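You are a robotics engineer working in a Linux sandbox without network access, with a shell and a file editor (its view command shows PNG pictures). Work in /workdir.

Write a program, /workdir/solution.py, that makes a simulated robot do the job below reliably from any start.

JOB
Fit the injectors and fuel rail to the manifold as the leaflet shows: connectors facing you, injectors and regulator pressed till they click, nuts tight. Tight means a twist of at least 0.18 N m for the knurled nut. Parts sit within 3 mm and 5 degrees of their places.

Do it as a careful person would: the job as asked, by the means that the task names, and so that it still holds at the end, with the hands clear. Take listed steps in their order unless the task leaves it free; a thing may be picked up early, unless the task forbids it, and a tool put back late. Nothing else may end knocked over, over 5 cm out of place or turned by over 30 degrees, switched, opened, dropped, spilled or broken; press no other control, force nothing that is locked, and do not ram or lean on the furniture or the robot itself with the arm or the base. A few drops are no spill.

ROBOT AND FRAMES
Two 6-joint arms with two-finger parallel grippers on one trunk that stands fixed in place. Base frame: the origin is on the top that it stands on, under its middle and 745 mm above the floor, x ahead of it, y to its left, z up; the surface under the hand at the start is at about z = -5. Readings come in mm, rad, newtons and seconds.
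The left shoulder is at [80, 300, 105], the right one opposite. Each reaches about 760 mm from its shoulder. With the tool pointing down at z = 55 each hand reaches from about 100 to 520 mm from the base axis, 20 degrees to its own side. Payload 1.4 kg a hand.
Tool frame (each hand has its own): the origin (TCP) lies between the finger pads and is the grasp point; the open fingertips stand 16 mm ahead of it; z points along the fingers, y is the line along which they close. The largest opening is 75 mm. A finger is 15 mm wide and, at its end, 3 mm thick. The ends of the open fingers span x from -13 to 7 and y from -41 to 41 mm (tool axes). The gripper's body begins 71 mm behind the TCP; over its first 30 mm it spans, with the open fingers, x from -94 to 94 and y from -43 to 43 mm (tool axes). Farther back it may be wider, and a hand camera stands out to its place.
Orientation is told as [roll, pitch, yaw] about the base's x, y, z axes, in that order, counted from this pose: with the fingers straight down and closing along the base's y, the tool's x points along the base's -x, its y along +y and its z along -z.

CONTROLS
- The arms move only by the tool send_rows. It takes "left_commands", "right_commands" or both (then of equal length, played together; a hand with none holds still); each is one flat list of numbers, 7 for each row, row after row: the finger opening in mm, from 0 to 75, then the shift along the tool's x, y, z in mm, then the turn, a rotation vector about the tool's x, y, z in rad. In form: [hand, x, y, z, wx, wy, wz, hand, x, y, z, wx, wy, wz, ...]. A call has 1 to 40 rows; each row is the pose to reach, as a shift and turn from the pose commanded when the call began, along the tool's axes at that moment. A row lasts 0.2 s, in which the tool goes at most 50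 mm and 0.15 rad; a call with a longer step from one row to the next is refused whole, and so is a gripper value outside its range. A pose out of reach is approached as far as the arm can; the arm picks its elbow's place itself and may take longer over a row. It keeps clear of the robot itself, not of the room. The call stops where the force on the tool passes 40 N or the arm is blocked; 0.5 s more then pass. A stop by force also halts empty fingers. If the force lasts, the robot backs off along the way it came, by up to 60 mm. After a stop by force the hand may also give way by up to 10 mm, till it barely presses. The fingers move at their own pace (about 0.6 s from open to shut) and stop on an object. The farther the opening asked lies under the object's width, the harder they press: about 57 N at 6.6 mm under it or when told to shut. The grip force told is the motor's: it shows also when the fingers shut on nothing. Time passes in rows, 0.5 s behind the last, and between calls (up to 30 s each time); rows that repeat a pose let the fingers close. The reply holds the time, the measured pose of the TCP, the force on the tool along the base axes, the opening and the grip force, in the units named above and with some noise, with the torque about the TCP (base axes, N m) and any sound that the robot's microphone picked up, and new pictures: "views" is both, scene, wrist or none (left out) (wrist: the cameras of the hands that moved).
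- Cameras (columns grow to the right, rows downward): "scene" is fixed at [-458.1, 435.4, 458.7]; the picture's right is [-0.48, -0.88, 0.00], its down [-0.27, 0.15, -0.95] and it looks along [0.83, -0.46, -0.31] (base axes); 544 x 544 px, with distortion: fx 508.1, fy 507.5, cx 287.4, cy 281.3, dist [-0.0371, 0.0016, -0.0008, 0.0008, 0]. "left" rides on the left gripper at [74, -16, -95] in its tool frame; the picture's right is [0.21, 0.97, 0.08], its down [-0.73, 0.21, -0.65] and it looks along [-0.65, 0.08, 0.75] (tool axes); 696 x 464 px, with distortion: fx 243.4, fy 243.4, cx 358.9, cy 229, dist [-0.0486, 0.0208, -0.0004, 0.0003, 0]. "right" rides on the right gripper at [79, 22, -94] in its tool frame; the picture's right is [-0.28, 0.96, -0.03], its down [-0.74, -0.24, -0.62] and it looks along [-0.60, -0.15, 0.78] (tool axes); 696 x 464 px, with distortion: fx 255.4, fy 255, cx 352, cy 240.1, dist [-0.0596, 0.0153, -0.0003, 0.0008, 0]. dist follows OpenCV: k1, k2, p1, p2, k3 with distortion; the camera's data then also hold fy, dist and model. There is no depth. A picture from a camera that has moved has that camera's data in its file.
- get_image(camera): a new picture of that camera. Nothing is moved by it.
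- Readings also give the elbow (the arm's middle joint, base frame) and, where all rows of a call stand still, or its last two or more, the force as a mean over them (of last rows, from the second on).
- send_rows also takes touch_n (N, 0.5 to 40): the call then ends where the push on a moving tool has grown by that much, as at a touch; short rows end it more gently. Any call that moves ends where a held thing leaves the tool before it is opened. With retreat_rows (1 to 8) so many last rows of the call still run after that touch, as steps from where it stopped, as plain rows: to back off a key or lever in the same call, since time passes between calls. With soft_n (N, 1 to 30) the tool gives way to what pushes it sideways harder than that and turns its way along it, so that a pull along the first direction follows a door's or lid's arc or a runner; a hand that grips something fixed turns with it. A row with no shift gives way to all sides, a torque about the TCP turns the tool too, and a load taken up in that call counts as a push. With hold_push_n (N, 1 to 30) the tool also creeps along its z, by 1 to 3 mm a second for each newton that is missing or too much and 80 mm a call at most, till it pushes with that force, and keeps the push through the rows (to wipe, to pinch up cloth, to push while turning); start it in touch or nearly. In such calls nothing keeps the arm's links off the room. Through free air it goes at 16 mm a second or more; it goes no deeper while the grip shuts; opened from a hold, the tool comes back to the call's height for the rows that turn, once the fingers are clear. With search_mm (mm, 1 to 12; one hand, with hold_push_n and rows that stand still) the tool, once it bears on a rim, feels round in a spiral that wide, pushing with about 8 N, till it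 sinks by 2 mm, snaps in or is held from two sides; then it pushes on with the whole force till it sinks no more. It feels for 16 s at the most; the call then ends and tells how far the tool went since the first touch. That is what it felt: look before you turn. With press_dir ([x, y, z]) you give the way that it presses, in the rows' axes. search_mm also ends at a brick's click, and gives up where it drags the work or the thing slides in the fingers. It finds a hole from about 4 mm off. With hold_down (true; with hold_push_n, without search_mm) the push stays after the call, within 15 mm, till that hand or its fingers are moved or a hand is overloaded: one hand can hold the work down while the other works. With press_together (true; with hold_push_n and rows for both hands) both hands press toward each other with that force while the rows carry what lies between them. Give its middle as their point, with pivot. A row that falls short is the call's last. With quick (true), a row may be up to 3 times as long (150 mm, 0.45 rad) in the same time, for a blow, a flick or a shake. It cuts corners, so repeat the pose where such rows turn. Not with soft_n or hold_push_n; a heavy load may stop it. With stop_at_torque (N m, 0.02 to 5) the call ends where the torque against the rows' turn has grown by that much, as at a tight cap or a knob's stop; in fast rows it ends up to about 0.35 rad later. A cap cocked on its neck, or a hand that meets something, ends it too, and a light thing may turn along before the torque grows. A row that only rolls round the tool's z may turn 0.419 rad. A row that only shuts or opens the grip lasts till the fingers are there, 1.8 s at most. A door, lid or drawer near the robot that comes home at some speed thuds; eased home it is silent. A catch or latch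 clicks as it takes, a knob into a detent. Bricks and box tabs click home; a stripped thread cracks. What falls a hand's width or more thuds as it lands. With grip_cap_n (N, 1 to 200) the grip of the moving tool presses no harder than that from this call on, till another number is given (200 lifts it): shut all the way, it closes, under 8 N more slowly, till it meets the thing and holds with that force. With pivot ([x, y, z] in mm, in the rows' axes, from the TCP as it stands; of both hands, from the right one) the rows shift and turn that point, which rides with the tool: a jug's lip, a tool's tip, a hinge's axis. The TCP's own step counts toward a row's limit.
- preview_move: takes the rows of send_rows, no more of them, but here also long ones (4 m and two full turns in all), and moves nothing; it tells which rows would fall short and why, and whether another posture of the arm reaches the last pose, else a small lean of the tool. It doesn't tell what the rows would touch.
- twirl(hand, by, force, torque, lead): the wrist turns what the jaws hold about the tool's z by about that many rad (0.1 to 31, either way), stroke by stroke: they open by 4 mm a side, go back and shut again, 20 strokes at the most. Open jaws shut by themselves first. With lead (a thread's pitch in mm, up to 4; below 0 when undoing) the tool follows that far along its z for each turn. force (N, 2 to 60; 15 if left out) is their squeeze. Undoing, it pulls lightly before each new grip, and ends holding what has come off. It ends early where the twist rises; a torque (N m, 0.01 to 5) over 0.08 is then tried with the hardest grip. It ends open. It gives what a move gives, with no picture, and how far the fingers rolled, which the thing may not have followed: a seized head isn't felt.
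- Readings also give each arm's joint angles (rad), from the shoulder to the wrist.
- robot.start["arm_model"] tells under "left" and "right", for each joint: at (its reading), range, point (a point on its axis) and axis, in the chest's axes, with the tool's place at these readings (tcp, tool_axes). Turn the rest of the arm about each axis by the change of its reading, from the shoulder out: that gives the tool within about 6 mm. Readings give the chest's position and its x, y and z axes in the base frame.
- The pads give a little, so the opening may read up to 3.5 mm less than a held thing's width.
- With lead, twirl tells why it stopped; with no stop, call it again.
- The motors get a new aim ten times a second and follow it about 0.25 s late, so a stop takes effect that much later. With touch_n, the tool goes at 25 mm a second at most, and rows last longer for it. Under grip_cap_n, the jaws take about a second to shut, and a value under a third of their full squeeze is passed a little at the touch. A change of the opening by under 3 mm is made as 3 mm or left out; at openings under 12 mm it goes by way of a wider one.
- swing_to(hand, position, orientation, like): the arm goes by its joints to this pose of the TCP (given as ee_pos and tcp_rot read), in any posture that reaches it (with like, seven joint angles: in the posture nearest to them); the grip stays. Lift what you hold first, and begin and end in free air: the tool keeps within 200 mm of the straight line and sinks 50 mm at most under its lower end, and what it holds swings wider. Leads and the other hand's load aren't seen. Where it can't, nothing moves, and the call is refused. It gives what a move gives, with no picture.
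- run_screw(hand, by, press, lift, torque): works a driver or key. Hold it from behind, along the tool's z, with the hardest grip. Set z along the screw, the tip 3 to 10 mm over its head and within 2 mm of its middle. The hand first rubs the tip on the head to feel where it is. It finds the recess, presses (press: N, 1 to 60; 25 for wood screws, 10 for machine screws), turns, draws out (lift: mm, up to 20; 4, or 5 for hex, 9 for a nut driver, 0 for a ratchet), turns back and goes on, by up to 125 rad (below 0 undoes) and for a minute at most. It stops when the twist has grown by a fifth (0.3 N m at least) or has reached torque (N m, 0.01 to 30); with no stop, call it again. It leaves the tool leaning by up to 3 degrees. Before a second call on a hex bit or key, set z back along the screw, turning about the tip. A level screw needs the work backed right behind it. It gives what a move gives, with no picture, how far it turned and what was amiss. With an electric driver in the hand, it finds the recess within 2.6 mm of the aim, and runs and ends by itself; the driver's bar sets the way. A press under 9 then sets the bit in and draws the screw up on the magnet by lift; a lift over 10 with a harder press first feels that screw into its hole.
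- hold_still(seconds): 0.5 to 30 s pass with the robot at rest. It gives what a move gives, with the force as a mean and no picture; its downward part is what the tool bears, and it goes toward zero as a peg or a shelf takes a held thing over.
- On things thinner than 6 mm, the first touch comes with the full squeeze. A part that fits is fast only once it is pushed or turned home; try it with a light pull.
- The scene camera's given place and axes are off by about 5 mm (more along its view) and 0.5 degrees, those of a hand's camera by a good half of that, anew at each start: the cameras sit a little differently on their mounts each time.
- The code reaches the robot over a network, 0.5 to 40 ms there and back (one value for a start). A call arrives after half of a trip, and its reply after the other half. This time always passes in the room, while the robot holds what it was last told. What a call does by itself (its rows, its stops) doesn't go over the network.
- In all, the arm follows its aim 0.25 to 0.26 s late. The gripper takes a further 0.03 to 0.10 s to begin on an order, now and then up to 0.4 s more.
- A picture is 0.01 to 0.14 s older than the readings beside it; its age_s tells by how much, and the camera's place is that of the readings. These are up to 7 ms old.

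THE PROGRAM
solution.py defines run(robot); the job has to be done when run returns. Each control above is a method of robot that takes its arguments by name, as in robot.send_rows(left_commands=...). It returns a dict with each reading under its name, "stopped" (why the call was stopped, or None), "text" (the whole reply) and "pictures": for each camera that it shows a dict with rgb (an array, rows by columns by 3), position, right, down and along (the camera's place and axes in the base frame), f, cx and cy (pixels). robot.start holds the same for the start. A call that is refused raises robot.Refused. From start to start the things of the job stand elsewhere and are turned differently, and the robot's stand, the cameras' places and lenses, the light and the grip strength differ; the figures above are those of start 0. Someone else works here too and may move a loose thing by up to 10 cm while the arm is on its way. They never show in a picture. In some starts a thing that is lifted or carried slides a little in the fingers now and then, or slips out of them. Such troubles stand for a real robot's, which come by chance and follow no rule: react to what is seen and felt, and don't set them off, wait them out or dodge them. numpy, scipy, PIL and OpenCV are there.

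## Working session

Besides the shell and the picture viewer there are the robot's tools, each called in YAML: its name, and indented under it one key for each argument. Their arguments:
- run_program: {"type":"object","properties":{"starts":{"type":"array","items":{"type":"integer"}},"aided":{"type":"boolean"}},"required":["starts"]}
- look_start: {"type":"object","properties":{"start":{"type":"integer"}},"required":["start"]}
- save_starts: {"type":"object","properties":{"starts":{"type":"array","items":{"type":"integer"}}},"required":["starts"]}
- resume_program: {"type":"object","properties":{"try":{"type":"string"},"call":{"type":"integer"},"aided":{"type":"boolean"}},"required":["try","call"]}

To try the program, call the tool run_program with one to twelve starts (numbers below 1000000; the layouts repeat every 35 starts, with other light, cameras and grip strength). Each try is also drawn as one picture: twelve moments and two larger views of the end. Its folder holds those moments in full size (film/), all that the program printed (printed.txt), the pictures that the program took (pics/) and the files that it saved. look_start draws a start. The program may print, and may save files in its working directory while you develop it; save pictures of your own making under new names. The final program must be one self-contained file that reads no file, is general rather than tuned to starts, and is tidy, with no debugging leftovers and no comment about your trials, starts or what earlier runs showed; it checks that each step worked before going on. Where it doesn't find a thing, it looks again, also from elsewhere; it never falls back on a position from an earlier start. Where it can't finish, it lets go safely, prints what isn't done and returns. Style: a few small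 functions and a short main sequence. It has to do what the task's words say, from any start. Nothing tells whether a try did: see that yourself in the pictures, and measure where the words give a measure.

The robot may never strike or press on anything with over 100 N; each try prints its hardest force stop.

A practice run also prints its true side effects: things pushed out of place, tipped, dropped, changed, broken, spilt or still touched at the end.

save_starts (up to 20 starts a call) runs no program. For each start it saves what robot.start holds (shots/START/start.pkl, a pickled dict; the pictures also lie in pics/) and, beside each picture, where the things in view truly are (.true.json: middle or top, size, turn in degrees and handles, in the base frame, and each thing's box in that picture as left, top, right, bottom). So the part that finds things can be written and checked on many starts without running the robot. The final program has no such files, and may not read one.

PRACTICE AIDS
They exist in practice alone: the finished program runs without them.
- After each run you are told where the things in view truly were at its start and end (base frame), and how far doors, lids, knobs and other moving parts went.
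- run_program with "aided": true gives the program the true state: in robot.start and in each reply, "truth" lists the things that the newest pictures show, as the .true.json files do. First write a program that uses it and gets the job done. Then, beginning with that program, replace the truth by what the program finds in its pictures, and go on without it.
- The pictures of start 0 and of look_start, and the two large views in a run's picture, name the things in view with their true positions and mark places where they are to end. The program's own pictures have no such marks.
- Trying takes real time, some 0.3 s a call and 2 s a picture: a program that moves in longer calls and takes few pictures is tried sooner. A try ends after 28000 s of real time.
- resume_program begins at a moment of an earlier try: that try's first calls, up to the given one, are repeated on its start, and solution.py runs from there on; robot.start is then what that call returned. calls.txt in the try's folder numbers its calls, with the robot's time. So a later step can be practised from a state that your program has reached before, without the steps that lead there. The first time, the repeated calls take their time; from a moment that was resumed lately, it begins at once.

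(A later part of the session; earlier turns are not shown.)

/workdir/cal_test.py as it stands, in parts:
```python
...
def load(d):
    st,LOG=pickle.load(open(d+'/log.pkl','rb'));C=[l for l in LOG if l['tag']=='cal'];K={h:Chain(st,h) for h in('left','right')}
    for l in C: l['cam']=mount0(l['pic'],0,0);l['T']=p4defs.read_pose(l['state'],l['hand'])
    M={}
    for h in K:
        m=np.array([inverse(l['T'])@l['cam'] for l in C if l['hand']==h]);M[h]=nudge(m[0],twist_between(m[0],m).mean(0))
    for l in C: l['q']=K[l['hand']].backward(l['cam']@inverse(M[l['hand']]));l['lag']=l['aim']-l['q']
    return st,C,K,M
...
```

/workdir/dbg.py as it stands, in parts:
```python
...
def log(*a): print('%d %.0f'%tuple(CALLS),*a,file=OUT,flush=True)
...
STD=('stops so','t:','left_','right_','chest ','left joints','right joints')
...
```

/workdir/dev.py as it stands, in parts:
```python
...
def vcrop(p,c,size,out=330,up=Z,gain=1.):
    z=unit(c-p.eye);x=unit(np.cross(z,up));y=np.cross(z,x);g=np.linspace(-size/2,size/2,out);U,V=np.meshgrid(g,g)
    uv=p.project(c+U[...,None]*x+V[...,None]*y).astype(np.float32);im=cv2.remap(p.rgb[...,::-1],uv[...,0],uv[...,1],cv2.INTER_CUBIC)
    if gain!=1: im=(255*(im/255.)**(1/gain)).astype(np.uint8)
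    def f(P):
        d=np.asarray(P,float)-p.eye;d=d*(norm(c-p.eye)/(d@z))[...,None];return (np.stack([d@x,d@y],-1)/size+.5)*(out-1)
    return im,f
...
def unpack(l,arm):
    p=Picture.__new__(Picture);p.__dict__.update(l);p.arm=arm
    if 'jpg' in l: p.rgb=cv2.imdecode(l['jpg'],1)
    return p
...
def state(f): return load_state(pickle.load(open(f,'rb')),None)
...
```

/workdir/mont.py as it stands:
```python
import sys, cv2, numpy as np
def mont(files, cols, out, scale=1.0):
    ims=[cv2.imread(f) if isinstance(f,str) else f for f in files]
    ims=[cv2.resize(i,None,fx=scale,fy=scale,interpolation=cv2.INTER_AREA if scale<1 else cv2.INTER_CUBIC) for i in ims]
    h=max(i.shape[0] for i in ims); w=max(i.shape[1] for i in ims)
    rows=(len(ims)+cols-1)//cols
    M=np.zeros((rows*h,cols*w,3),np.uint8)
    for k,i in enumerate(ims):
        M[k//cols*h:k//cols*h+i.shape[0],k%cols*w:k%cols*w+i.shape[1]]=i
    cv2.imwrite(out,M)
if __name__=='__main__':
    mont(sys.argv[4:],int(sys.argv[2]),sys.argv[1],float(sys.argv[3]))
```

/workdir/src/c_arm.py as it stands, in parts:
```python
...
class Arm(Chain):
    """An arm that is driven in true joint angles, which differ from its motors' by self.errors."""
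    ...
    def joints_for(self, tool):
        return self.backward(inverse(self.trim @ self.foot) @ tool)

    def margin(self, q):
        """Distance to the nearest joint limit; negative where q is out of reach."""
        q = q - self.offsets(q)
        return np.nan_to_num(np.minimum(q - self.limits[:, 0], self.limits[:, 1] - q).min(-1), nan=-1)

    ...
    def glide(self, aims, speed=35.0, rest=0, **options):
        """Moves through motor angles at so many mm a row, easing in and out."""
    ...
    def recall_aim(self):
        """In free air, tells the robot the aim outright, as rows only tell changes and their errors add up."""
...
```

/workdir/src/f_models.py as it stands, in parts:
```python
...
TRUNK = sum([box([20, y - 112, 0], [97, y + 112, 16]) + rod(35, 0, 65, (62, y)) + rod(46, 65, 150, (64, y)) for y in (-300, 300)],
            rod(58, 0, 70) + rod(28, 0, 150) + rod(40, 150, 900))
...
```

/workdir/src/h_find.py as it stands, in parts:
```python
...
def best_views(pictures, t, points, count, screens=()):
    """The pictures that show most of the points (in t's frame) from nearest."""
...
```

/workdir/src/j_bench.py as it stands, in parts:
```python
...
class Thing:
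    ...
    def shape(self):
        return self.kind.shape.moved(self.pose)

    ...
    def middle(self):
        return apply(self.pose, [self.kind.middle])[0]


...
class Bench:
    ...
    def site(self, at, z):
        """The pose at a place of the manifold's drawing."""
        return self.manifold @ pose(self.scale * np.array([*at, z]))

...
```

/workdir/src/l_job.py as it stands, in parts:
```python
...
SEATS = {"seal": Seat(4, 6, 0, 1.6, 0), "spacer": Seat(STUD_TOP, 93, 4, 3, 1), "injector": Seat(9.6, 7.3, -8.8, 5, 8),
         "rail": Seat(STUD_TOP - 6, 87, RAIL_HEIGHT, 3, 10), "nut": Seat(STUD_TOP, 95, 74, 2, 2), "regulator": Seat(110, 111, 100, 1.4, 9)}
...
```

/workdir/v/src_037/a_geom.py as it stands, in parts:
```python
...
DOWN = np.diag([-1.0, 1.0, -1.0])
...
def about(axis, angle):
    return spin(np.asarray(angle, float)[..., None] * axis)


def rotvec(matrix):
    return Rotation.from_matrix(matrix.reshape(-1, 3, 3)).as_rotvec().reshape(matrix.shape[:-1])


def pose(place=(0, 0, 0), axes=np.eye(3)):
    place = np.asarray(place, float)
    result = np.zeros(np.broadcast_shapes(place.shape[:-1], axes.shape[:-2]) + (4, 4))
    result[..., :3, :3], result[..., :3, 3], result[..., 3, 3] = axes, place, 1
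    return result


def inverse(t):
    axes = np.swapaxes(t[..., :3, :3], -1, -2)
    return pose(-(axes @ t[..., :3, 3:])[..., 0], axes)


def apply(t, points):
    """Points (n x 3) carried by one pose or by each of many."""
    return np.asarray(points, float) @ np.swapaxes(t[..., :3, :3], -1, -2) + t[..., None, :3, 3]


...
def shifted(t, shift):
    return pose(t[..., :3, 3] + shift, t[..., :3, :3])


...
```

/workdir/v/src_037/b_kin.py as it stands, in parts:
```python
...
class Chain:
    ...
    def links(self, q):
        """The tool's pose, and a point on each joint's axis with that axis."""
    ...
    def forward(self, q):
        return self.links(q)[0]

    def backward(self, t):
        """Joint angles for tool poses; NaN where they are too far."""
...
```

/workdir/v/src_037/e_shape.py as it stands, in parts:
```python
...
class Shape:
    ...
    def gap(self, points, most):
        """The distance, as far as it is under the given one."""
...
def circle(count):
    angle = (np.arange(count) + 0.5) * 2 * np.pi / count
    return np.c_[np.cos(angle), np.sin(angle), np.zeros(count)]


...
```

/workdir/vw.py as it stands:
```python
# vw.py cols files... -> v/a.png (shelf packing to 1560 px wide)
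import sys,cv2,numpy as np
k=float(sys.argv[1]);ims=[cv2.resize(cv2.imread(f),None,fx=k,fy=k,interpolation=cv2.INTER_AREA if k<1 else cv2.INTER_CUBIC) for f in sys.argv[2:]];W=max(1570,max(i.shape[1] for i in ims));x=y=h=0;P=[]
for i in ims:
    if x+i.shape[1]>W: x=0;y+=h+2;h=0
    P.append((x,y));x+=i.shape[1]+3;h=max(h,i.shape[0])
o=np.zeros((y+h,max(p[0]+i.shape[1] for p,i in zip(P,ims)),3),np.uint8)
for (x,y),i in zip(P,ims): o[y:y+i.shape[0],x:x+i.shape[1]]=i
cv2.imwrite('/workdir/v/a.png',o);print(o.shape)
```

```bash
cd /workdir && cat src/b_kin.py && cat > q2.py <<'E'
from dev import *
S=sorted(glob.glob('runs/038_start16/s/*_state.pkl'));b=state([s for s in S if int(os.path.basename(s)[:4])<=1168][-1]);sc=b.scale
s=SEATS['rail'];site=b.site((0,0),s.end)
for a in b.arms:
    print(a.name,a.errors[:6],a.limits[3])
    for y in (-35,-10,15,40,65):
      for pitch in (-30,-15,0,15,30):
        best=None
        for yaw in (90,270):
            t=site@pose(sc*np.array([0,y,23]))@pose(axes=about(Z,np.radians(yaw))@about(Y,np.radians(pitch))@DOWN)@pose([-.5,0,-8])
            q=a.joints_for(shifted(t,np.outer([0,15*sc,27*sc+3.5,27*sc+9,27*sc+18],Z)));m=a.margin(q)
            if best is None or m.min()>best[0].min(): best=(m,q[-1],yaw)
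        if a.name=='right': print(y,pitch,np.round(best[0],3).tolist(),best[1],best[2])
E
python3 q2.py; python3 k7.py
```

```text
# ---------------------------------------------------------------- kinematics

JOINTS = [0, 1, 3, 4, 5, 6]
SHOULDER, UPPER_ARM, FOREARM, FOREARM_BEND, WRIST = 20.0, 264.0, 252.24, -0.2402, 74.0
WRIST_TO_TCP = np.array([44.0, 0.0, 166.27])


class Chain:
    """One arm: a turret, three parallel joints, a side tilt and a roll."""

    def __init__(self, start, name):
        model = start["arm_model"][name]
        self.side, self.limits = np.sign(model["axis"][0][2]), np.array(model["range"])[JOINTS]
        self.base = np.round(np.add(model["point"][0][:2] + [0], start["chest position"]))

    def links(self, q):
        """The tool's pose, and a point on each joint's axis with that axis."""
        q1, q2, q3, q4, q5, q6 = np.moveaxis(np.asarray(q, float), -1, 0)
        turret = about(Z, self.side * q1)
        pitched = turret @ about(Y, q2 + q3 + q4 - np.pi)
        axes = pitched @ about(X, self.side * (np.pi / 2 - q5)) @ about(Z, -self.side * q6) @ DOWN
        shoulder = self.base + SHOULDER * turret[..., 0]
        elbow = shoulder + UPPER_ARM * (turret @ about(Y, q2))[..., 2]
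        wrist = elbow + FOREARM * (turret @ about(Y, q2 + q3 + FOREARM_BEND))[..., 2]
        centre = wrist - WRIST * pitched[..., 2]
        points = np.stack([self.base + 0 * elbow, shoulder, elbow, wrist, centre, centre], -2)
        turns = np.stack([self.side * turret[..., 2], *[turret[..., 1]] * 3,
                          -self.side * pitched[..., 0], self.side * axes[..., 2]], -2)
        return pose(centre + axes @ WRIST_TO_TCP, axes), points, turns

    def forward(self, q):
        return self.links(q)[0]

    def backward(self, t):
        """Joint angles for tool poses; NaN where they are too far."""
        centre = t[..., :3, 3] - t[..., :3, :3] @ WRIST_TO_TCP - self.base
        heading = np.arctan2(centre[..., 1], centre[..., 0])
        m = about(Z, -heading) @ t[..., :3, :3] @ DOWN
        pitch, tilt = np.arctan2(m[..., 0, 2], m[..., 2, 2]), -np.arcsin(np.clip(m[..., 1, 2], -1, 1))
        out = norm(centre[..., :2]) - SHOULDER + WRIST * np.sin(pitch)
        up = centre[..., 2] + WRIST * np.cos(pitch)
        cosine = (out ** 2 + up ** 2 - UPPER_ARM ** 2 - FOREARM ** 2) / (2 * UPPER_ARM * FOREARM)
        elbow = np.arccos(np.where(abs(cosine) < 1, cosine, np.nan))
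        q2 = np.arctan2(out, up) - np.arctan2(FOREARM * np.sin(elbow), UPPER_ARM + FOREARM * np.cos(elbow))
        q3 = elbow - FOREARM_BEND
        return np.stack([self.side * heading, q2, q3, pitch + np.pi - q2 - q3, np.pi / 2 - self.side * tilt,
                         -self.side * np.arctan2(m[..., 1, 0], m[..., 1, 1])], -1)

    def jacobian(self, q, point):
        """How a point that rides on the tool moves (rows 0 to 2) and turns (3 to 5) with each joint."""
        _, points, turns = self.links(q)
        return np.swapaxes(np.concatenate([np.cross(turns, point[..., None, :] - points), turns], -1), -1, -2)

    def weight(self, q):
        """Roughly the torques (N m) that the arm's own weight puts on the joints."""
        tool, points, turns = self.links(q)
        centres = np.stack([points[..., 1:3, :].mean(-2), points[..., 2:4, :].mean(-2), points[..., 4, :],
                            points[..., 4, :] + 60 * tool[..., :3, 2]], -2)
        borne = np.array([12, 10, 5, 8]) * (np.arange(6)[:, None] <= [1, 2, 3, 5])
        moments = borne @ centres - borne.sum(1)[:, None] * points
        return (np.cross(moments, -Z) * turns).sum(-1) / 1000
left [ 0.01  0.01 -0.01  0.02 -0.01  0.04] [-1.54  1.54]
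right [-0.03  0.02 -0.02  0.05 -0.04  0.  ] [-1.54  1.54]
-35 -30 [0.051, -0.02, -0.095, -0.122, -0.168] [ 0.06  0.5   0.96  1.78  1.05 -1.71] 90
-35 -15 [0.1, 0.029, -0.048, -0.075, -0.121] [ 0.18  0.47  0.97  1.72  1.31 -1.57] 90
-35 0 [0.115, 0.045, -0.03, -0.057, -0.101] [0.07 0.47 0.99 1.7  1.57 1.46] 270
-35 15 [0.114, 0.046, -0.027, -0.052, -0.095] [-0.05  0.5   1.02  1.7   1.32  1.34] 270
-35 30 [0.081, 0.016, -0.053, -0.077, -0.117] [-0.14  0.56  1.06  1.73  1.08  1.21] 270
-10 -30 [0.1, 0.031, -0.044, -0.071, -0.115] [ 0.13  0.47  1.    1.72  1.05 -1.63] 90
-10 -15 [0.119, 0.048, -0.029, -0.056, -0.101] [ 0.25  0.47  0.97  1.7   1.31 -1.5 ] 90
-10 0 [0.117, 0.048, -0.027, -0.053, -0.098] [0.14 0.46 1.01 1.69 1.57 1.53] 270
-10 15 [0.143, 0.075, 0.004, -0.021, -0.063] [0.02 0.47 1.07 1.67 1.31 1.41] 270
-10 30 [0.136, 0.071, 0.003, -0.02, -0.06] [-0.07  0.51  1.13  1.67  1.07  1.28] 270
15 -30 [0.147, 0.078, 0.004, -0.022, -0.067] [ 0.2   0.45  1.02  1.67  1.04 -1.55] 90
15 -15 [0.135, 0.063, -0.014, -0.041, -0.088] [ 0.32  0.48  0.96  1.69  1.31 -1.42] 90
15 0 [0.117, 0.047, -0.028, -0.054, -0.099] [0.21 0.46 1.01 1.69 1.57 1.6 ] 270
15 15 [0.169, 0.102, 0.031, 0.006, -0.036] [0.09 0.45 1.1  1.64 1.31 1.48] 270
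15 30 [0.188, 0.124, 0.056, 0.033, -0.005] [-0.    0.47  1.19  1.61  1.06  1.36] 270
40 -30 [0.191, 0.122, 0.048, 0.022, -0.022] [ 0.27  0.45  1.04  1.63  1.05 -1.47] 90
40 -15 [0.146, 0.074, -0.004, -0.032, -0.079] [ 0.39  0.49  0.93  1.68  1.31 -1.35] 90
40 0 [0.113, 0.042, -0.033, -0.06, -0.105] [0.28 0.47 1.   1.7  1.57 1.67] 270
40 15 [0.192, 0.125, 0.054, 0.029, -0.012] [0.17 0.43 1.12 1.61 1.31 1.56] 270
40 30 [0.238, 0.174, 0.108, 0.085, 0.046] [0.07 0.44 1.23 1.56 1.05 1.44] 270
65 -30 [0.231, 0.162, 0.087, 0.061, 0.017] [ 0.34  0.45  1.03  1.59  1.05 -1.38] 90
65 -15 [0.153, 0.079, -0.001, -0.029, -0.079] [ 0.46  0.52  0.89  1.68  1.31 -1.28] 90
65 0 [0.105, 0.034, -0.042, -0.069, -0.116] [0.35 0.49 0.97 1.71 1.56 1.74] 270
65 15 [0.212, 0.145, 0.074, 0.049, 0.008] [0.24 0.43 1.13 1.59 1.31 1.63] 270
65 30 [0.287, 0.223, 0.156, 0.134, 0.096] [0.14 0.41 1.26 1.51 1.05 1.52] 270
0 [407. -63.] 11 1.05 [-0.0, 0.05]; 1 [367. -31.] 12 1.04 [-0.04, 0.04]; 2 [ 386. -186.] 7 1.04 [0.01, 0.05]; 3 [385.  -7.] -6 0.96 [0.02, 0.0]; 4 [386. -85.] 9 0.94 [-0.09, 0.04]; 5 [390.  85.] -11 1.07 [0.06, -0.0]; 6 [ 390. -100.] 12 1.03 [-0.0, 0.04]; 7 [385.  -0.] 12 0.95 [0.05, 0.06]; 8 [397. -32.] 10 1.06 [0.02, 0.03]; 9 [388. -88.] -8 0.93 [-0.0, -0.02]; 10 [410. -67.] 13 1.07 [0.05, 0.02]; 11 [388.  14.] 6 1.04 [-0.06, -0.05]; 12 [ 388. -119.] 7 1.02 [0.05, 0.01]; 13 [ 371. -120.] 1 1.08 [-0.1, 0.04]; 14 [ 375. -100.] -11 0.96 [0.02, -0.01]; 15 [ 384. -143.] 3 0.97 [0.08, -0.03]; 16 [ 411. -190.] 10 1.07 [0.02, 0.05]; 17 [ 365. -134.] -10 0.98 [-0.05, 0.01]; 18 [380.  26.] -5 1.00 [0.02, -0.0]; 19 [ 346. -138.] -3 1.07 [0.03, -0.05]; 20 [ 365. -186.] 3 1.04 [0.03, 0.05]; 21 [403.  64.] -9 0.93 [0.0, 0.1]; 22 [312. -89.] -12 1.02 [-0.02, -0.02]; 23 [395.  35.] -4 1.03 [-0.06, 0.02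]; 24 [382.  20.] -2 0.98 [-0.01, 0.07]; 
125 [0.54 0.76 0.87 1.1 ]
[[  1.1   22.5    5.    10.     1.  ]
 [  1.1   22.5   13.     6.     1.07]
 [  1.11  22.5   13.    10.     1.04]
 [  1.29 -37.5    6.    10.     1.07]
 [  1.69  15.    13.    16.     0.95]
 [  1.75  15.    24.    16.     1.07]
 [  1.86  30.    11.    20.     1.07]
 [  1.95  22.5   14.     2.     1.04]
 [  1.96  22.5   22.     2.     1.04]
 [  1.99  22.5    1.    16.     1.04]
 [  2.54 -52.5    8.    16.     1.04]
 [  2.54 -52.5    9.    16.     0.95]
 [  2.54 -52.5   22.    16.     0.95]
 [  2.57 -52.5   19.    16.     1.07]]
```

```bash
cd /workdir && python3 vw.py 0.9 runs/038_start16/s/{1149,1185,1188}_refit.jpg; A=1180 N=12 W=260 ./lg 038_start16 "MISHAP"
```

```text
(468, 1410, 3)
1194 1817 MISHAP the left arm stopped: stopped in row 5 (left hand): the force on the tool passed its limit at 42 N 
1288 1949 MISHAP the rail cant be brought to its place [set_in bring] [([172 -27 23] tilt 0 yaw -71 [-2 48])]
1314 1982 MISHAP the rail doesnt go in [set_in feel_in] [([428 -180 169] tilt 2 yaw -79 [138 200])]
1341 2013 MISHAP the left arm stopped: stopped in row 8 (left hand): the held thing left the tool
1388 2078 MISHAP the right arm stopped: stopped in row 6 (right hand): the held thing left the tool
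1437 2143 MISHAP the right arm stopped: stopped in row 11 (right hand): the held thing left the tool
1584 2359 MISHAP the rail cant be brought to its place [set_in bring] [([272 116 23] tilt 0 yaw 65 [-2 48])]
1699 2505 MISHAP the rail cant be brought to its place [set_in bring] [([228 129 23] tilt 0 yaw 44 [-2 48])]
1822 2662 MISHAP the rail cant be brought to its place [set_in bring] [([180 -147 23] tilt 0 yaw 100 [-2 48])]
1940 2829 MISHAP the left arm stopped: stopped in row 8 (left hand): the held thing left the tool
2089 3035 MISHAP the rail cant be brought to its place [set_in bring] [([271 -146 23] tilt 0 yaw 98 [-2 48])]
2215 3195 MISHAP the rail cant be brought to its place [set_in bring] [([240 -8 23] tilt 0 yaw 101 [-2 48])]
```

View /workdir/v/a.png

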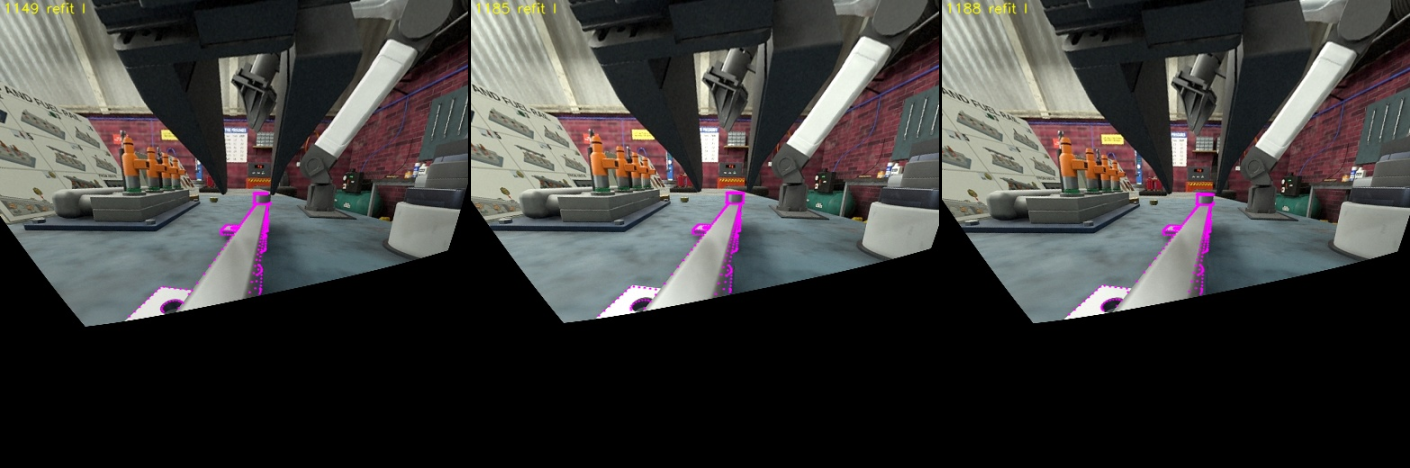

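```bash
cd /workdir && A=1185 N=30 W=260 ./lg 038_start17 "plan|grip|MISHAP|!!|refit|settle|sight|feel|register"; grep MISHAP runs/038_start17/out.txt | tail -2 | cut -c1-900; ls runs/038_start17/s | tail -12; python3 vw.py 1.2 $(ls runs/038_start17/s/119*_refit.jpg)
```

```text
1189 1859 register right 0.44 [0.09 0.4 0.39 -2.95 -0.08 -0.22] doubt 0
1189 1859 register left 0.48 [-0.53 -0.53 -0.63 2.08 6.23 1.1 ] doubt 0
1189 1859 refit injector 0.57 1.45 [-0.57 -0.17 0.55 -0.13 -0.24 0.6 ]
1189 1859 plan rail [123.21 -166.32 20.59] direct 1.61 right hold 0 pitch -15 [364.56 -134.59 103.65]
1195 1876 refit rail 0.45 1.08 [1.54 -0.05 -0.75 -0.17 -0.21 -0.2 ]
1197 1878 settle right 2 [0.92 0.05 -1.12] [0.7 5.39 -3.66 -0.58 1.95 1.66]
1198 1879 settle right 1 [0.08 -0.52 0.04] [0.7 5.39 -3.66 -0.58 1.95 1.66]
1199 1880 settle right 1 [-0.39 -0.1 -0.2 ] [0.7 5.39 -3.66 -0.58 1.95 1.66]
1201 1882 grip rail width 19.5 of 17.3 58.2 off [0.4 0.11 1.05]
1204 1886 !! send_rows stopped in row 6 (right hand): the force on the tool passed its limit at 40 N 
1204 1886 MISHAP the right arm stopped: stopped in row 6 (right hand): the force on the tool passed its limit at 40 N 
1205 1887 !! send_rows stopped in row 5 (right hand): the held thing left the tool
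660 1073 MISHAP the seal is gone ['set_aside', 'take'] [([374.0, -96.0, 43.0], 'tilt', 0, 'yaw', -56.0, [38.0, 48.0])]
1204 1886 MISHAP the right arm stopped: stopped in row 6 (right hand): the force on the tool passed its limit at 40 N (the readings are from after the stop); the commanded pose is now the measured one ['set_in', 'bring', 'approach', 'travel', 'glide', 'play', 'check'] [([124.0, -176.0, 69.0], 'tilt', 24, 'yaw', 180.0, [-19.0, 156.0])]
1166_state.pkl
1189_refit.jpg
1189_refit.pkl
1189_state.pkl
1195_refit.jpg
1195_refit.pkl
1204_state.pkl
1235_search.pkl
1336_search.pkl
1436_search.pkl
1536_search.pkl
1636_search.pkl
(624, 624, 3)
```

View /workdir/runs/038_start17/film.png

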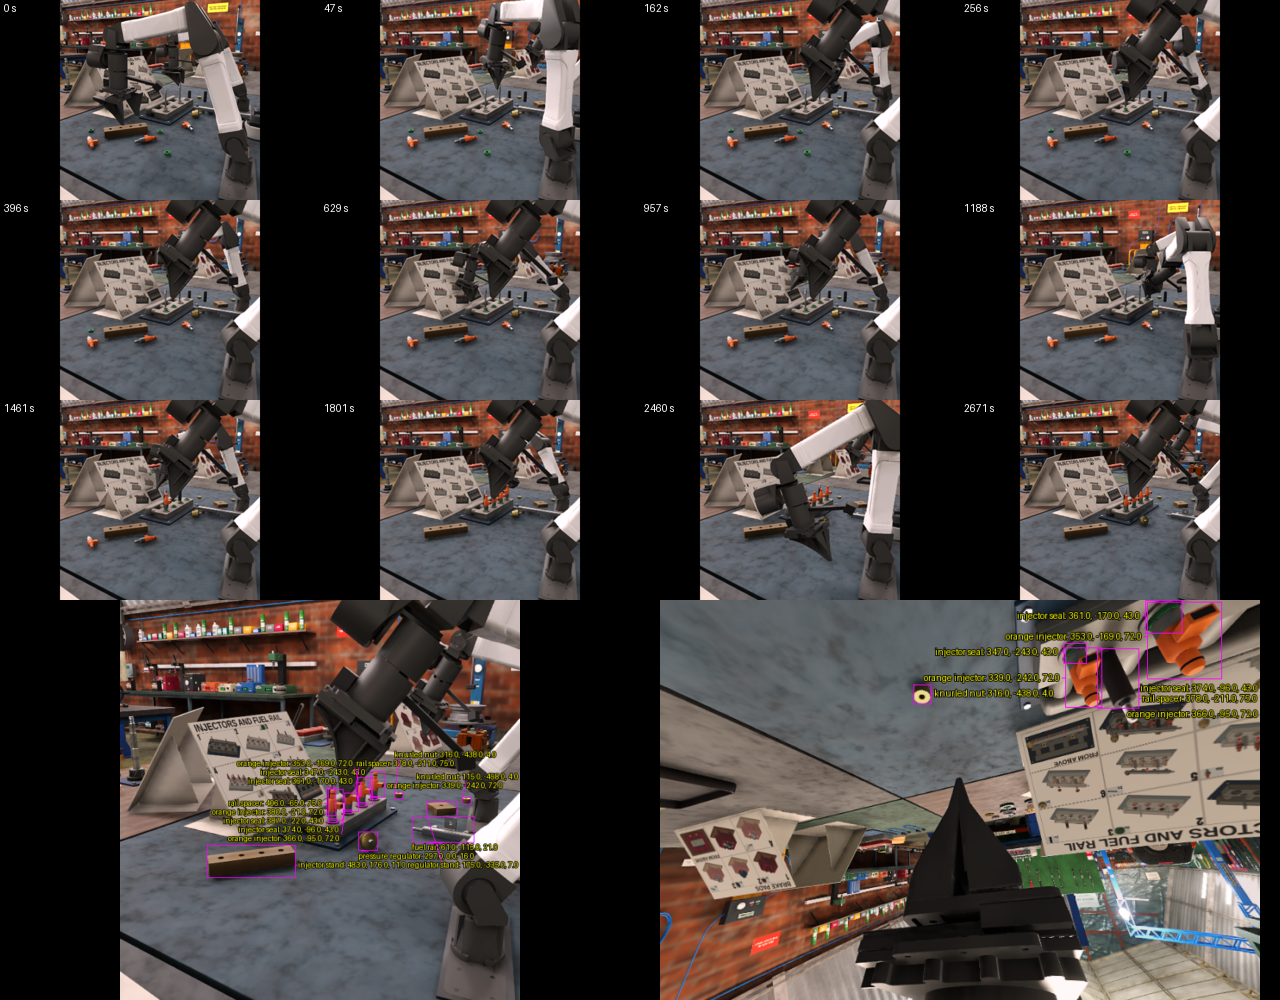

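```bash
cd /workdir && A=1189 N=6 ./lg 038_start17 travel; cat > q3.py <<'E'
from dev import *
b=state('runs/038_start17/s/1204_state.pkl');a=b.arms[1];sc=b.scale
print(a.joints,a.width);t=a.held;print(t)
E=apply(t,sc*np.array([[0,y,23] for y in(-168,-152,-100,0,100,162)]));print(E)
_,J,ax=a.links(a.joints);print(J)
print(TRUNK.gap(E,80))
b0=state('runs/038_start17/s/1189_state.pkl');th=[t for t in b0.things if t.kind.name=='rail'][0];print(apply(th.pose,sc*np.array([[0,y,23] for y in(-168,162)])))
for th in b.things: print(th.kind.name,th.middle.round(),th.shape.gap(apply(t,a.part.kind.skin),60).min())
E
python3 q3.py; python3 vw.py 1.2 $(ls runs/038_start17/s/119*_refit.jpg)
```

```text
1190 1868 travel left 1 [-0.34 -0.66 1.91 1.29 1.49 -0.15]
1192 1872 travel right 2 [1.12 -0.49 2.39 1.17 1.8 1.24]
1203 1884 travel right 2 [0.47 0.26 1.31 1.42 1.36 -0.91]
1204 1886 MISHAP the right arm stopped: stopped in row 6 (right hand): the force on the tool passed its limit at 40 N 
1211 1893 travel right 1 [0.43 -0.47 2.37 1.21 1.33 1.16]
1215 1898 travel right 1 [0.39 -0.38 2.43 0.91 1.25 1.86]
[ 1.03 -0.51  2.31  1.24  1.65  1.  ] 19.5
[[   0.03    0.99    0.12  122.2 ]
 [  -1.      0.03   -0.05 -163.79]
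 [  -0.05   -0.12    0.99   63.68]
 [   0.      0.      0.      1.  ]]
[[ -38.66 -170.37  105.59]
 [ -23.08 -169.84  103.73]
 [  27.54 -168.12   97.68]
 [ 124.9  -164.82   86.05]
 [ 222.26 -161.52   74.43]
 [ 282.63 -159.47   67.22]]
[[  60.   -300.    105.  ]
 [  70.38 -282.9   105.  ]
 [   3.62 -392.9   335.52]
 [ 134.49 -177.27  337.57]
 [ 138.43 -170.79  263.96]
 [ 138.43 -170.79  263.96]]
[80.   80.   80.   70.05 80.   80.  ]
[[ -29.21 -145.36   22.67]
 [ 292.05 -185.46   22.84]]
rail [ 125. -166.   20.] 17.900029729218346
seal [ 359. -171.   46.] 60.0
seal [385. -24.  46.] 60.0
seal [372. -97.  46.] 60.0
injector stand [479. 176.  14.] 60.0
regulator stand [ 175. -338.   10.] 60.0
injector [381. -24.  86.] 60.0
injector [ 355. -171.   86.] 52.081363469342136
injector [367. -98.  86.] 60.0
injector [ 341. -244.   86.] 60.0
regulator [ 263. -103.   19.] 8.751875517089331
nut [ 114. -460.    9.] 60.0
nut [ 315. -438.    8.] 60.0
spacer [ 376. -212.   76.] 60.0
spacer [402. -66.  76.] 60.0
seal [ 346. -244.   46.] 60.0
(624, 624, 3)
```

View /workdir/v/a.png

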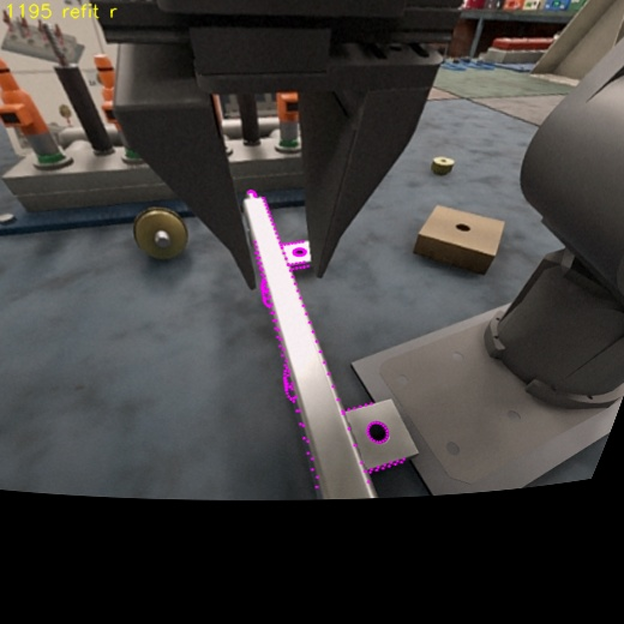

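```bash
cd /workdir && cat > q4.py <<'E'
from dev import *
b=state('runs/038_start17/s/1204_state.pkl');a=b.arms[1];sc=b.scale
print({k:v for k,v in a.reply.items() if k.startswith('right')})
ims=[]
for c in (1235,1336):
    near,L=pickle.load(open(f'runs/038_start17/s/{c}_search.pkl','rb'))
    P=[unpack(l,[a for a in b.arms if a.name==l['hand']][0]) for l in L]
    c=np.array([0,-130,20.])
    V=best_views(P,pose(c),60*circle(8),2)
    ims+=[vcrop(p,c,500,480)[0] for p in V]
cv2.imwrite('v/a.png',np.vstack([np.hstack(ims[:2]),np.hstack(ims[2:4])]))
E
python3 q4.py; sed -n 1199,1211p runs/038_start17/calls.txt
```

```text
{'right_ee_pos': [110.0, -158.9, 95.7], 'right_tcp_rot': [0.084, -0.103, -0.004], 'right_ft_force': [0.0, 1.4, -4.1], 'right_torque': [0.27, 0.06, -0.12], 'right_gripper_width': 19.5, 'right_finger_force': 58.2, 'right_joint angles': [1.028, -0.527, 0.0, 2.318, 1.225, 1.616, 1.023], 'right_elbow': [1.9, -396.8, 333.0]}
1199 1879.8 s send_rows
1200 1880.6 s send_rows
1201 1881.5 s send_rows
1202 1883.0 s send_rows
1203 1883.8 s swing_to
1204 1885.9 s send_rows
1205 1887.2 s send_rows
1206 1888.0 s send_rows
1207 1888.7 s send_rows
1208 1889.6 s send_rows
1209 1890.3 s send_rows
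1210 1892.0 s send_rows
1211 1892.9 s swing_to
```

View /workdir/v/a.png

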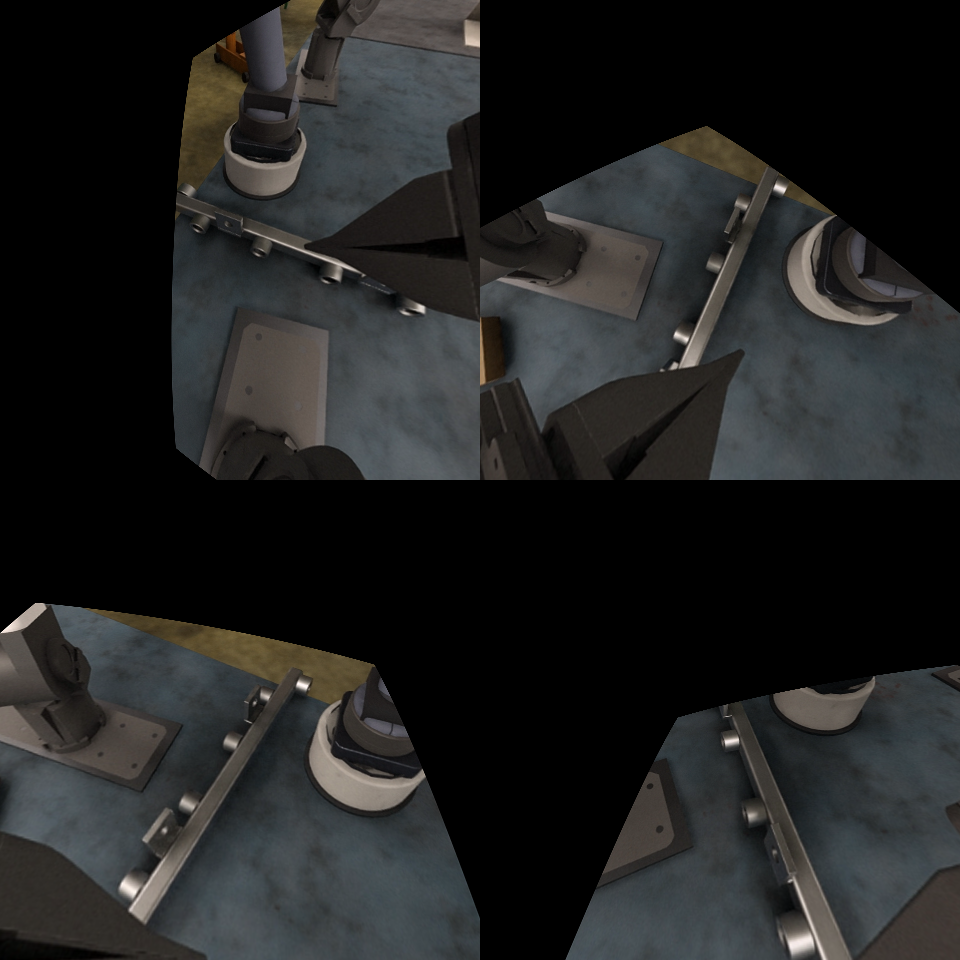

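```bash
cd /workdir && cat build.py; cat > pm.py <<'E'
def run(robot):
    a=Arm(robot,'right');a.glide([a.aim-[0,.25,0,0,0,0]],opening=0);a.recall_aim()
    def pv(t):
        s=inverse(a.forward(a.aim))@t
        try: r=robot.preview_move(right_commands=[0.,*s[:3,3].tolist(),*rotvec(s[:3,:3]).tolist()])['text']
        except robot.Refused as e: r='REFUSED '+str(e)
        return ' | '.join(l for l in r.split('\n') if l and not l.startswith(STD))[:330]
    for x in (100,70,40,10,-20,-50):
        t=pose([x,-135,170],about(Z,1.6)@about(Y,-0.25)@DOWN)
        try:
            a.glide([a.backward(t)],rest=2);a.recall_aim()
        except Mishap as m: log(x,'mishap',m,a.reply['text'][:300]);a.recall_aim()
        log(x,a.backward(t),pv(shifted(t,-145*Z)))
E
FRESH=1 python3 build.py pm.py
```

```text
# build.py [probe.py [state.pkl]] -> solution.py ; no args: final (DBG lines stripped)
import os,sys,glob,base64,zlib
s=''.join(open(f).read() for f in sorted(glob.glob('/workdir/src/*.py')))
if len(sys.argv)==1: s=''.join(l for l in s.splitlines(True) if not l.rstrip().endswith('# DBG'))
else:
    s+=open('/workdir/dbg.py').read()
    s+='STATE=%s\n'%('pickle.loads(zlib.decompress(base64.b64decode(%r)))'%base64.b64encode(zlib.compress(open(sys.argv[2],'rb').read())) if len(sys.argv)>2 else None)
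    s+='STATES=[%s]\n'%','.join('pickle.loads(zlib.decompress(base64.b64decode(%r)))'%base64.b64encode(zlib.compress(open(f,'rb').read())) for f in glob.glob('/workdir/st/*.pkl')*(len(sys.argv)==2 and 'FRESH' not in os.environ))
    s+=open(sys.argv[1]).read()
open('/workdir/solution.py','w').write(s);compile(s,'solution.py','exec');print(len(s.splitlines()),'lines')
1993 lines
```

run_program:
  starts: [1]
  aided: true

```text
start 1: the program ran to its end; ended at 18 s after 20 calls; force stops 0; side effects: none; picture: runs/039_start1/film.png
truly, at the start (base frame, mm): injector seal middle [407.0, 311.0, 1.0], turned -155.0 degrees; injector seal middle [186.0, 238.0, 1.0], turned 130.0 degrees; injector seal middle [111.0, -56.0, 1.0], turned -12.0 degrees; injector seal middle [251.0, 224.0, 1.0], turned 132.0 degrees; fuel rail middle [248.0, -72.0, 20.0], turned -80.0 degrees; rail spacer middle [495.0, -430.0, 30.0], turned -70.0 degrees; rail spacer middle [517.0, -23.0, 30.0], turned 126.0 degrees; orange injector middle [144.0, 318.0, 5.0], turned 10.0 degrees; orange injector middle [107.0, 166.0, 5.0], turned 137.0 degrees; orange injector middle [223.0, 158.0, 5.0], turned 106.0 degrees; orange injector middle [311.0, -59.0, 9.0], turned 177.0 degrees; knurled nut middle [462.0, -227.0, 3.0], turned 24.0 degrees; pressure regulator middle [304.0, -335.0, 16.0], turned 32.0 degrees; injector stand middle [372.0, 261.0, 10.0], turned -43.0 degrees; regulator stand middle [384.0, -275.0, 6.0], turned -67.0 degrees; leaflet middle [632.0, 56.0, 127.0], turned -81.0 degrees
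truly, at the end (base frame, mm): injector seal middle [407.0, 311.0, 1.0], turned -155.0 degrees; injector seal middle [186.0, 238.0, 1.0], turned 130.0 degrees; injector seal middle [111.0, -56.0, 1.0], turned -12.0 degrees; injector seal middle [251.0, 224.0, 1.0], turned 132.0 degrees; fuel rail middle [248.0, -72.0, 20.0], turned -80.0 degrees; rail spacer middle [495.0, -430.0, 30.0], turned -70.0 degrees; rail spacer middle [517.0, -23.0, 30.0], turned 126.0 degrees; orange injector middle [144.0, 318.0, 5.0], turned 10.0 degrees; orange injector middle [107.0, 166.0, 5.0], turned 137.0 degrees; orange injector middle [223.0, 158.0, 5.0], turned 106.0 degrees; orange injector middle [311.0, -59.0, 9.0], turned 177.0 degrees; knurled nut middle [180.0, -106.0, 3.0], turned -116.0 degrees; knurled nut middle [462.0, -227.0, 3.0], turned 24.0 degrees; pressure regulator middle [304.0, -335.0, 16.0], turned 32.0 degrees; injector stand middle [372.0, 261.0, 10.0], turned -43.0 degrees; leaflet middle [632.0, 56.0, 127.0], turned -81.0 degrees
```

```bash
cd /workdir && cut -c1-500 runs/039_start1/out.txt | head -20
```

```text
0 0 100 [ 1.34 -0.43  1.96  1.36  1.51 -0.26] right hand would fall short: row 1 (row 1: the arm would meet the robot's body; short by 51.0 mm and 0.0 rad; no clear posture reaches the last pose from here; it does with the tool turned by [-0.262, 0.0, 0.0] rad about the base axes)
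0 0 70 [ 1.51 -0.45  1.97  1.36  1.55 -0.09] right hand would fall short: row 1 (row 1: the arm would meet the robot's body; short by 63.0 mm and 0.0 rad; no clear posture reaches the last pose from here; it does with the tool turned by [-0.262, 0.0, 0.0] rad about the base axes)
0 0 40 [ 1.69 -0.44  1.97  1.36  1.59  0.09] right hand would fall short: row 1 (row 1: the arm would meet the robot's body; short by 42.0 mm and 0.0 rad; no clear posture reaches the last pose from here; it does with the tool turned by [0.0, -0.262, -0.07] rad about the base axes)
0 0 10 [ 1.86 -0.42  1.96  1.36  1.64  0.25] every row is in reach
0 0 -20 [ 2.02 -0.37  1.93  1.35  1.67  0.41] every row is in reach
0 0 -50 [ 2.15 -0.31  1.89  1.35  1.7   0.54] every row is in reach
```

```bash
cd /workdir && A=70 N=60 W=170 ./lg 038_start17 "plan|grip|MISHAP|refit|doubt [1-9]" | head -60; python3 vw.py 0.9 runs/038_start17/s/{0076,0168,0346}_refit.jpg $(ls runs/038_start17/s/0[4-6]*_refit.jpg | head -9)
```

```text
72 93 plan seal [497.36 -109.61 4.66] relay 4.30 right hold 2 pitch -15 [169.51 -0.02 0. ]
76 128 refit seal 0.18 0.00 [1.77 -0.59 0.46 -0. -0. 0.14]
76 128 MISHAP the seal is gone [set_in bring take] [([359 122 2] tilt 0 yaw 149 [-3 7])]
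104 181 plan seal [355.68 120.16 4.44] direct 1.35 right hold 0 pitch 7 [384.29 -24.35 41.32]
108 188 refit seal 0.69 1.15 [1. -0.37 -0.3 -0.24 -0.02 -0.07]
117 197 grip seal width 14.9 of 19.6 6.1 off [0.13 -0.69 -0.33]
143 234 refit seal 0.58 0.97 [0.07 0.13 0.49 1.24 -3.82 -0. ]
162 266 refit seal 0.76 1.26 [0.37 0.27 -0.74 0.11 -0.47 0. ]
162 266 plan seal [497.82 -109.09 4.71] direct 5.42 right hold 0 pitch -15 [371.28 -97.77 41.14]
168 280 refit seal 0.17 0.00 [1.7 0.74 0.39 0.01 0. 0.06]
168 280 MISHAP the seal is gone [set_in bring take] [([387 -22 43] tilt 0 yaw 2 [38 48])]
196 321 plan seal [274.99 262.87 3.86] direct 2.30 left hold 0 pitch 7 [371.28 -97.77 41.14]
202 331 refit seal 0.66 1.09 [1.56 0.3 0.45 0.1 -0.08 -0.09]
207 337 grip seal width 14.9 of 19.6 6.6 off [0.59 -0.02 0.49]
232 372 refit seal 0.70 1.16 [0.95 -0.68 1.51 1.61 -3.69 0.11]
249 409 refit seal 0.76 1.27 [0.19 0.2 -1.05 1.63 0.47 0.02]
249 409 plan seal [615.53 219.04 2.85] relay 0.81 left hold 0 pitch 22 [159.17 0.14 0. ]
255 431 register left 0.78 [-2.4 -9.36 -7.24 0. 0. 0. ] doubt 4.7
255 431 refit seal 0.77 1.28 [-0.05 -0.05 0.22 -0.57 0.43 -0.07]
264 440 grip seal width 15.2 of 19.6 7 off [0.5 0.08 -0.15]
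276 459 plan seal [159.42 -0.15 4.56] direct 0.39 right hold 0 pitch 0 [358.26 -171.18 40.96]
282 471 refit seal 0.69 1.15 [3.38 0.18 -0.22 0.33 0.09 -0.18]
288 477 grip seal width 14.9 of 19.6 6.9 off [-1.4 0.96 0.95]
313 508 refit seal 0.63 1.06 [-0.29 0.08 0.12 0.39 0.4 0.03]
322 523 MISHAP the right arm stopped: stopped in row 11 (right hand): the force on the tool passed its limit at 40 N 
340 551 refit seal 0.76 1.27 [0.63 -0.12 -0.87 -1.11 0.02 0.03]
340 551 plan seal [497.48 -109.63 4.18] relay 8.03 right hold 2 pitch -15 [199.29 2.84 0. ]
346 575 refit seal 0.00 0.00 [0. 0. 0. 0. 0. 0.]
346 575 MISHAP the seal is gone [set_in bring take] [([374 -96 43] tilt 0 yaw -56 [38 48])]
371 617 plan seal [497.6 -109.34 5.38] relay 6.68 right hold 2 pitch -15 [161.8 -70.68 0. ]
375 626 refit seal 0.24 0.00 [-0.28 0.79 -0.07 0.02 0.01 -0.03]
375 626 MISHAP the seal is gone [set_aside take] [([374 -96 43] tilt 0 yaw -56 [38 48])]
400 663 plan seal [497.58 -109.37 3.93] relay 8.72 right hold 2 pitch -15 [151.48 -61.49 0. ]
404 671 refit seal 0.23 0.00 [1.45 -0.24 0.37 -0.01 0.01 0.08]
404 671 MISHAP the seal is gone [set_aside take] [([374 -96 43] tilt 0 yaw -56 [38 48])]
432 710 plan seal [497.27 -108.98 3.36] relay 10.73 right hold 2 pitch -15 [170.58 -70.95 0. ]
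436 718 refit seal 0.21 0.00 [1.69 -0.62 0.43 -0.01 -0.01 0.13]
436 718 MISHAP the seal is gone [set_aside take] [([374 -96 43] tilt 0 yaw -56 [38 48])]
464 756 plan seal [497.6 -109.16 3.63] relay 16.36 right hold 2 pitch -7 [174.54 -82.1 0. ]
468 767 refit seal 0.50 0.11 [0.81 -0.42 0.12 0.03 -0. 0.08]
468 767 MISHAP the seal is gone [set_aside take] [([500 -109 2] tilt 0 yaw 77 [-3 7])]
496 806 plan seal [497.66 -109.28 3.73] relay 13.35 right hold 2 pitch -15 [161. -53.94 0. ]
500 813 refit seal 0.24 0.00 [1.17 1.17 0.2 0.01 0.02 -0.03]
500 813 MISHAP the seal is gone [set_aside take] [([374 -96 43] tilt 0 yaw -56 [38 48])]
528 853 plan seal [497.48 -108.98 3.66] relay 16.26 right hold 2 pitch -15 [169.86 -99.89 0. ]
532 862 refit seal 0.21 0.00 [1.37 -0.25 0.35 -0. 0.01 0.1 ]
532 862 MISHAP the seal is gone [set_aside take] [([374 -96 43] tilt 0 yaw -56 [38 48])]
560 901 plan seal [497.89 -109.45 4.19] relay 17.85 right hold 1 pitch -15 [167.78 -85.55 0. ]
564 909 refit seal 0.19 0.00 [1.19 -0.16 0.29 -0. 0. 0.04]
564 909 MISHAP the seal is gone [set_aside take] [([374 -96 43] tilt 0 yaw -56 [38 48])]
592 948 plan seal [497.27 -109.63 3.11] relay 22.62 right hold 2 pitch -15 [174.48 -107.77 0. ]
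596 963 refit seal 0.20 0.00 [1.89 0.65 0.41 0. 0.01 0.12]
596 963 MISHAP the seal is gone [set_aside take] [([374 -96 43] tilt 0 yaw -56 [38 48])]
624 1002 plan seal [497.46 -109.39 4.03] relay 21.29 right hold 2 pitch -7 [155.31 -100.74 0. ]
628 1021 refit seal 0.46 0.18 [0.52 0.03 -0.05 -0. 0.01 0.05]
628 1021 MISHAP the seal is gone [set_aside take] [([500 -109 2] tilt 0 yaw 77 [-3 7])]
656 1058 plan seal [497.53 -109.39 3.76] relay 25.78 right hold 2 pitch -15 [155.12 -113.02 0. ]
660 1073 refit seal 0.21 0.00 [1.32 -1.06 0.38 -0.01 0.01 0.13]
660 1073 MISHAP the seal is gone [set_aside take] [([374 -96 43] tilt 0 yaw -56 [38 48])]
688 1112 plan seal [497.41 -109.09 3.9 ] relay 19.55 right hold 2 pitch -38 [167.73 -73.29 -0. ]
(470, 1419, 3)
```

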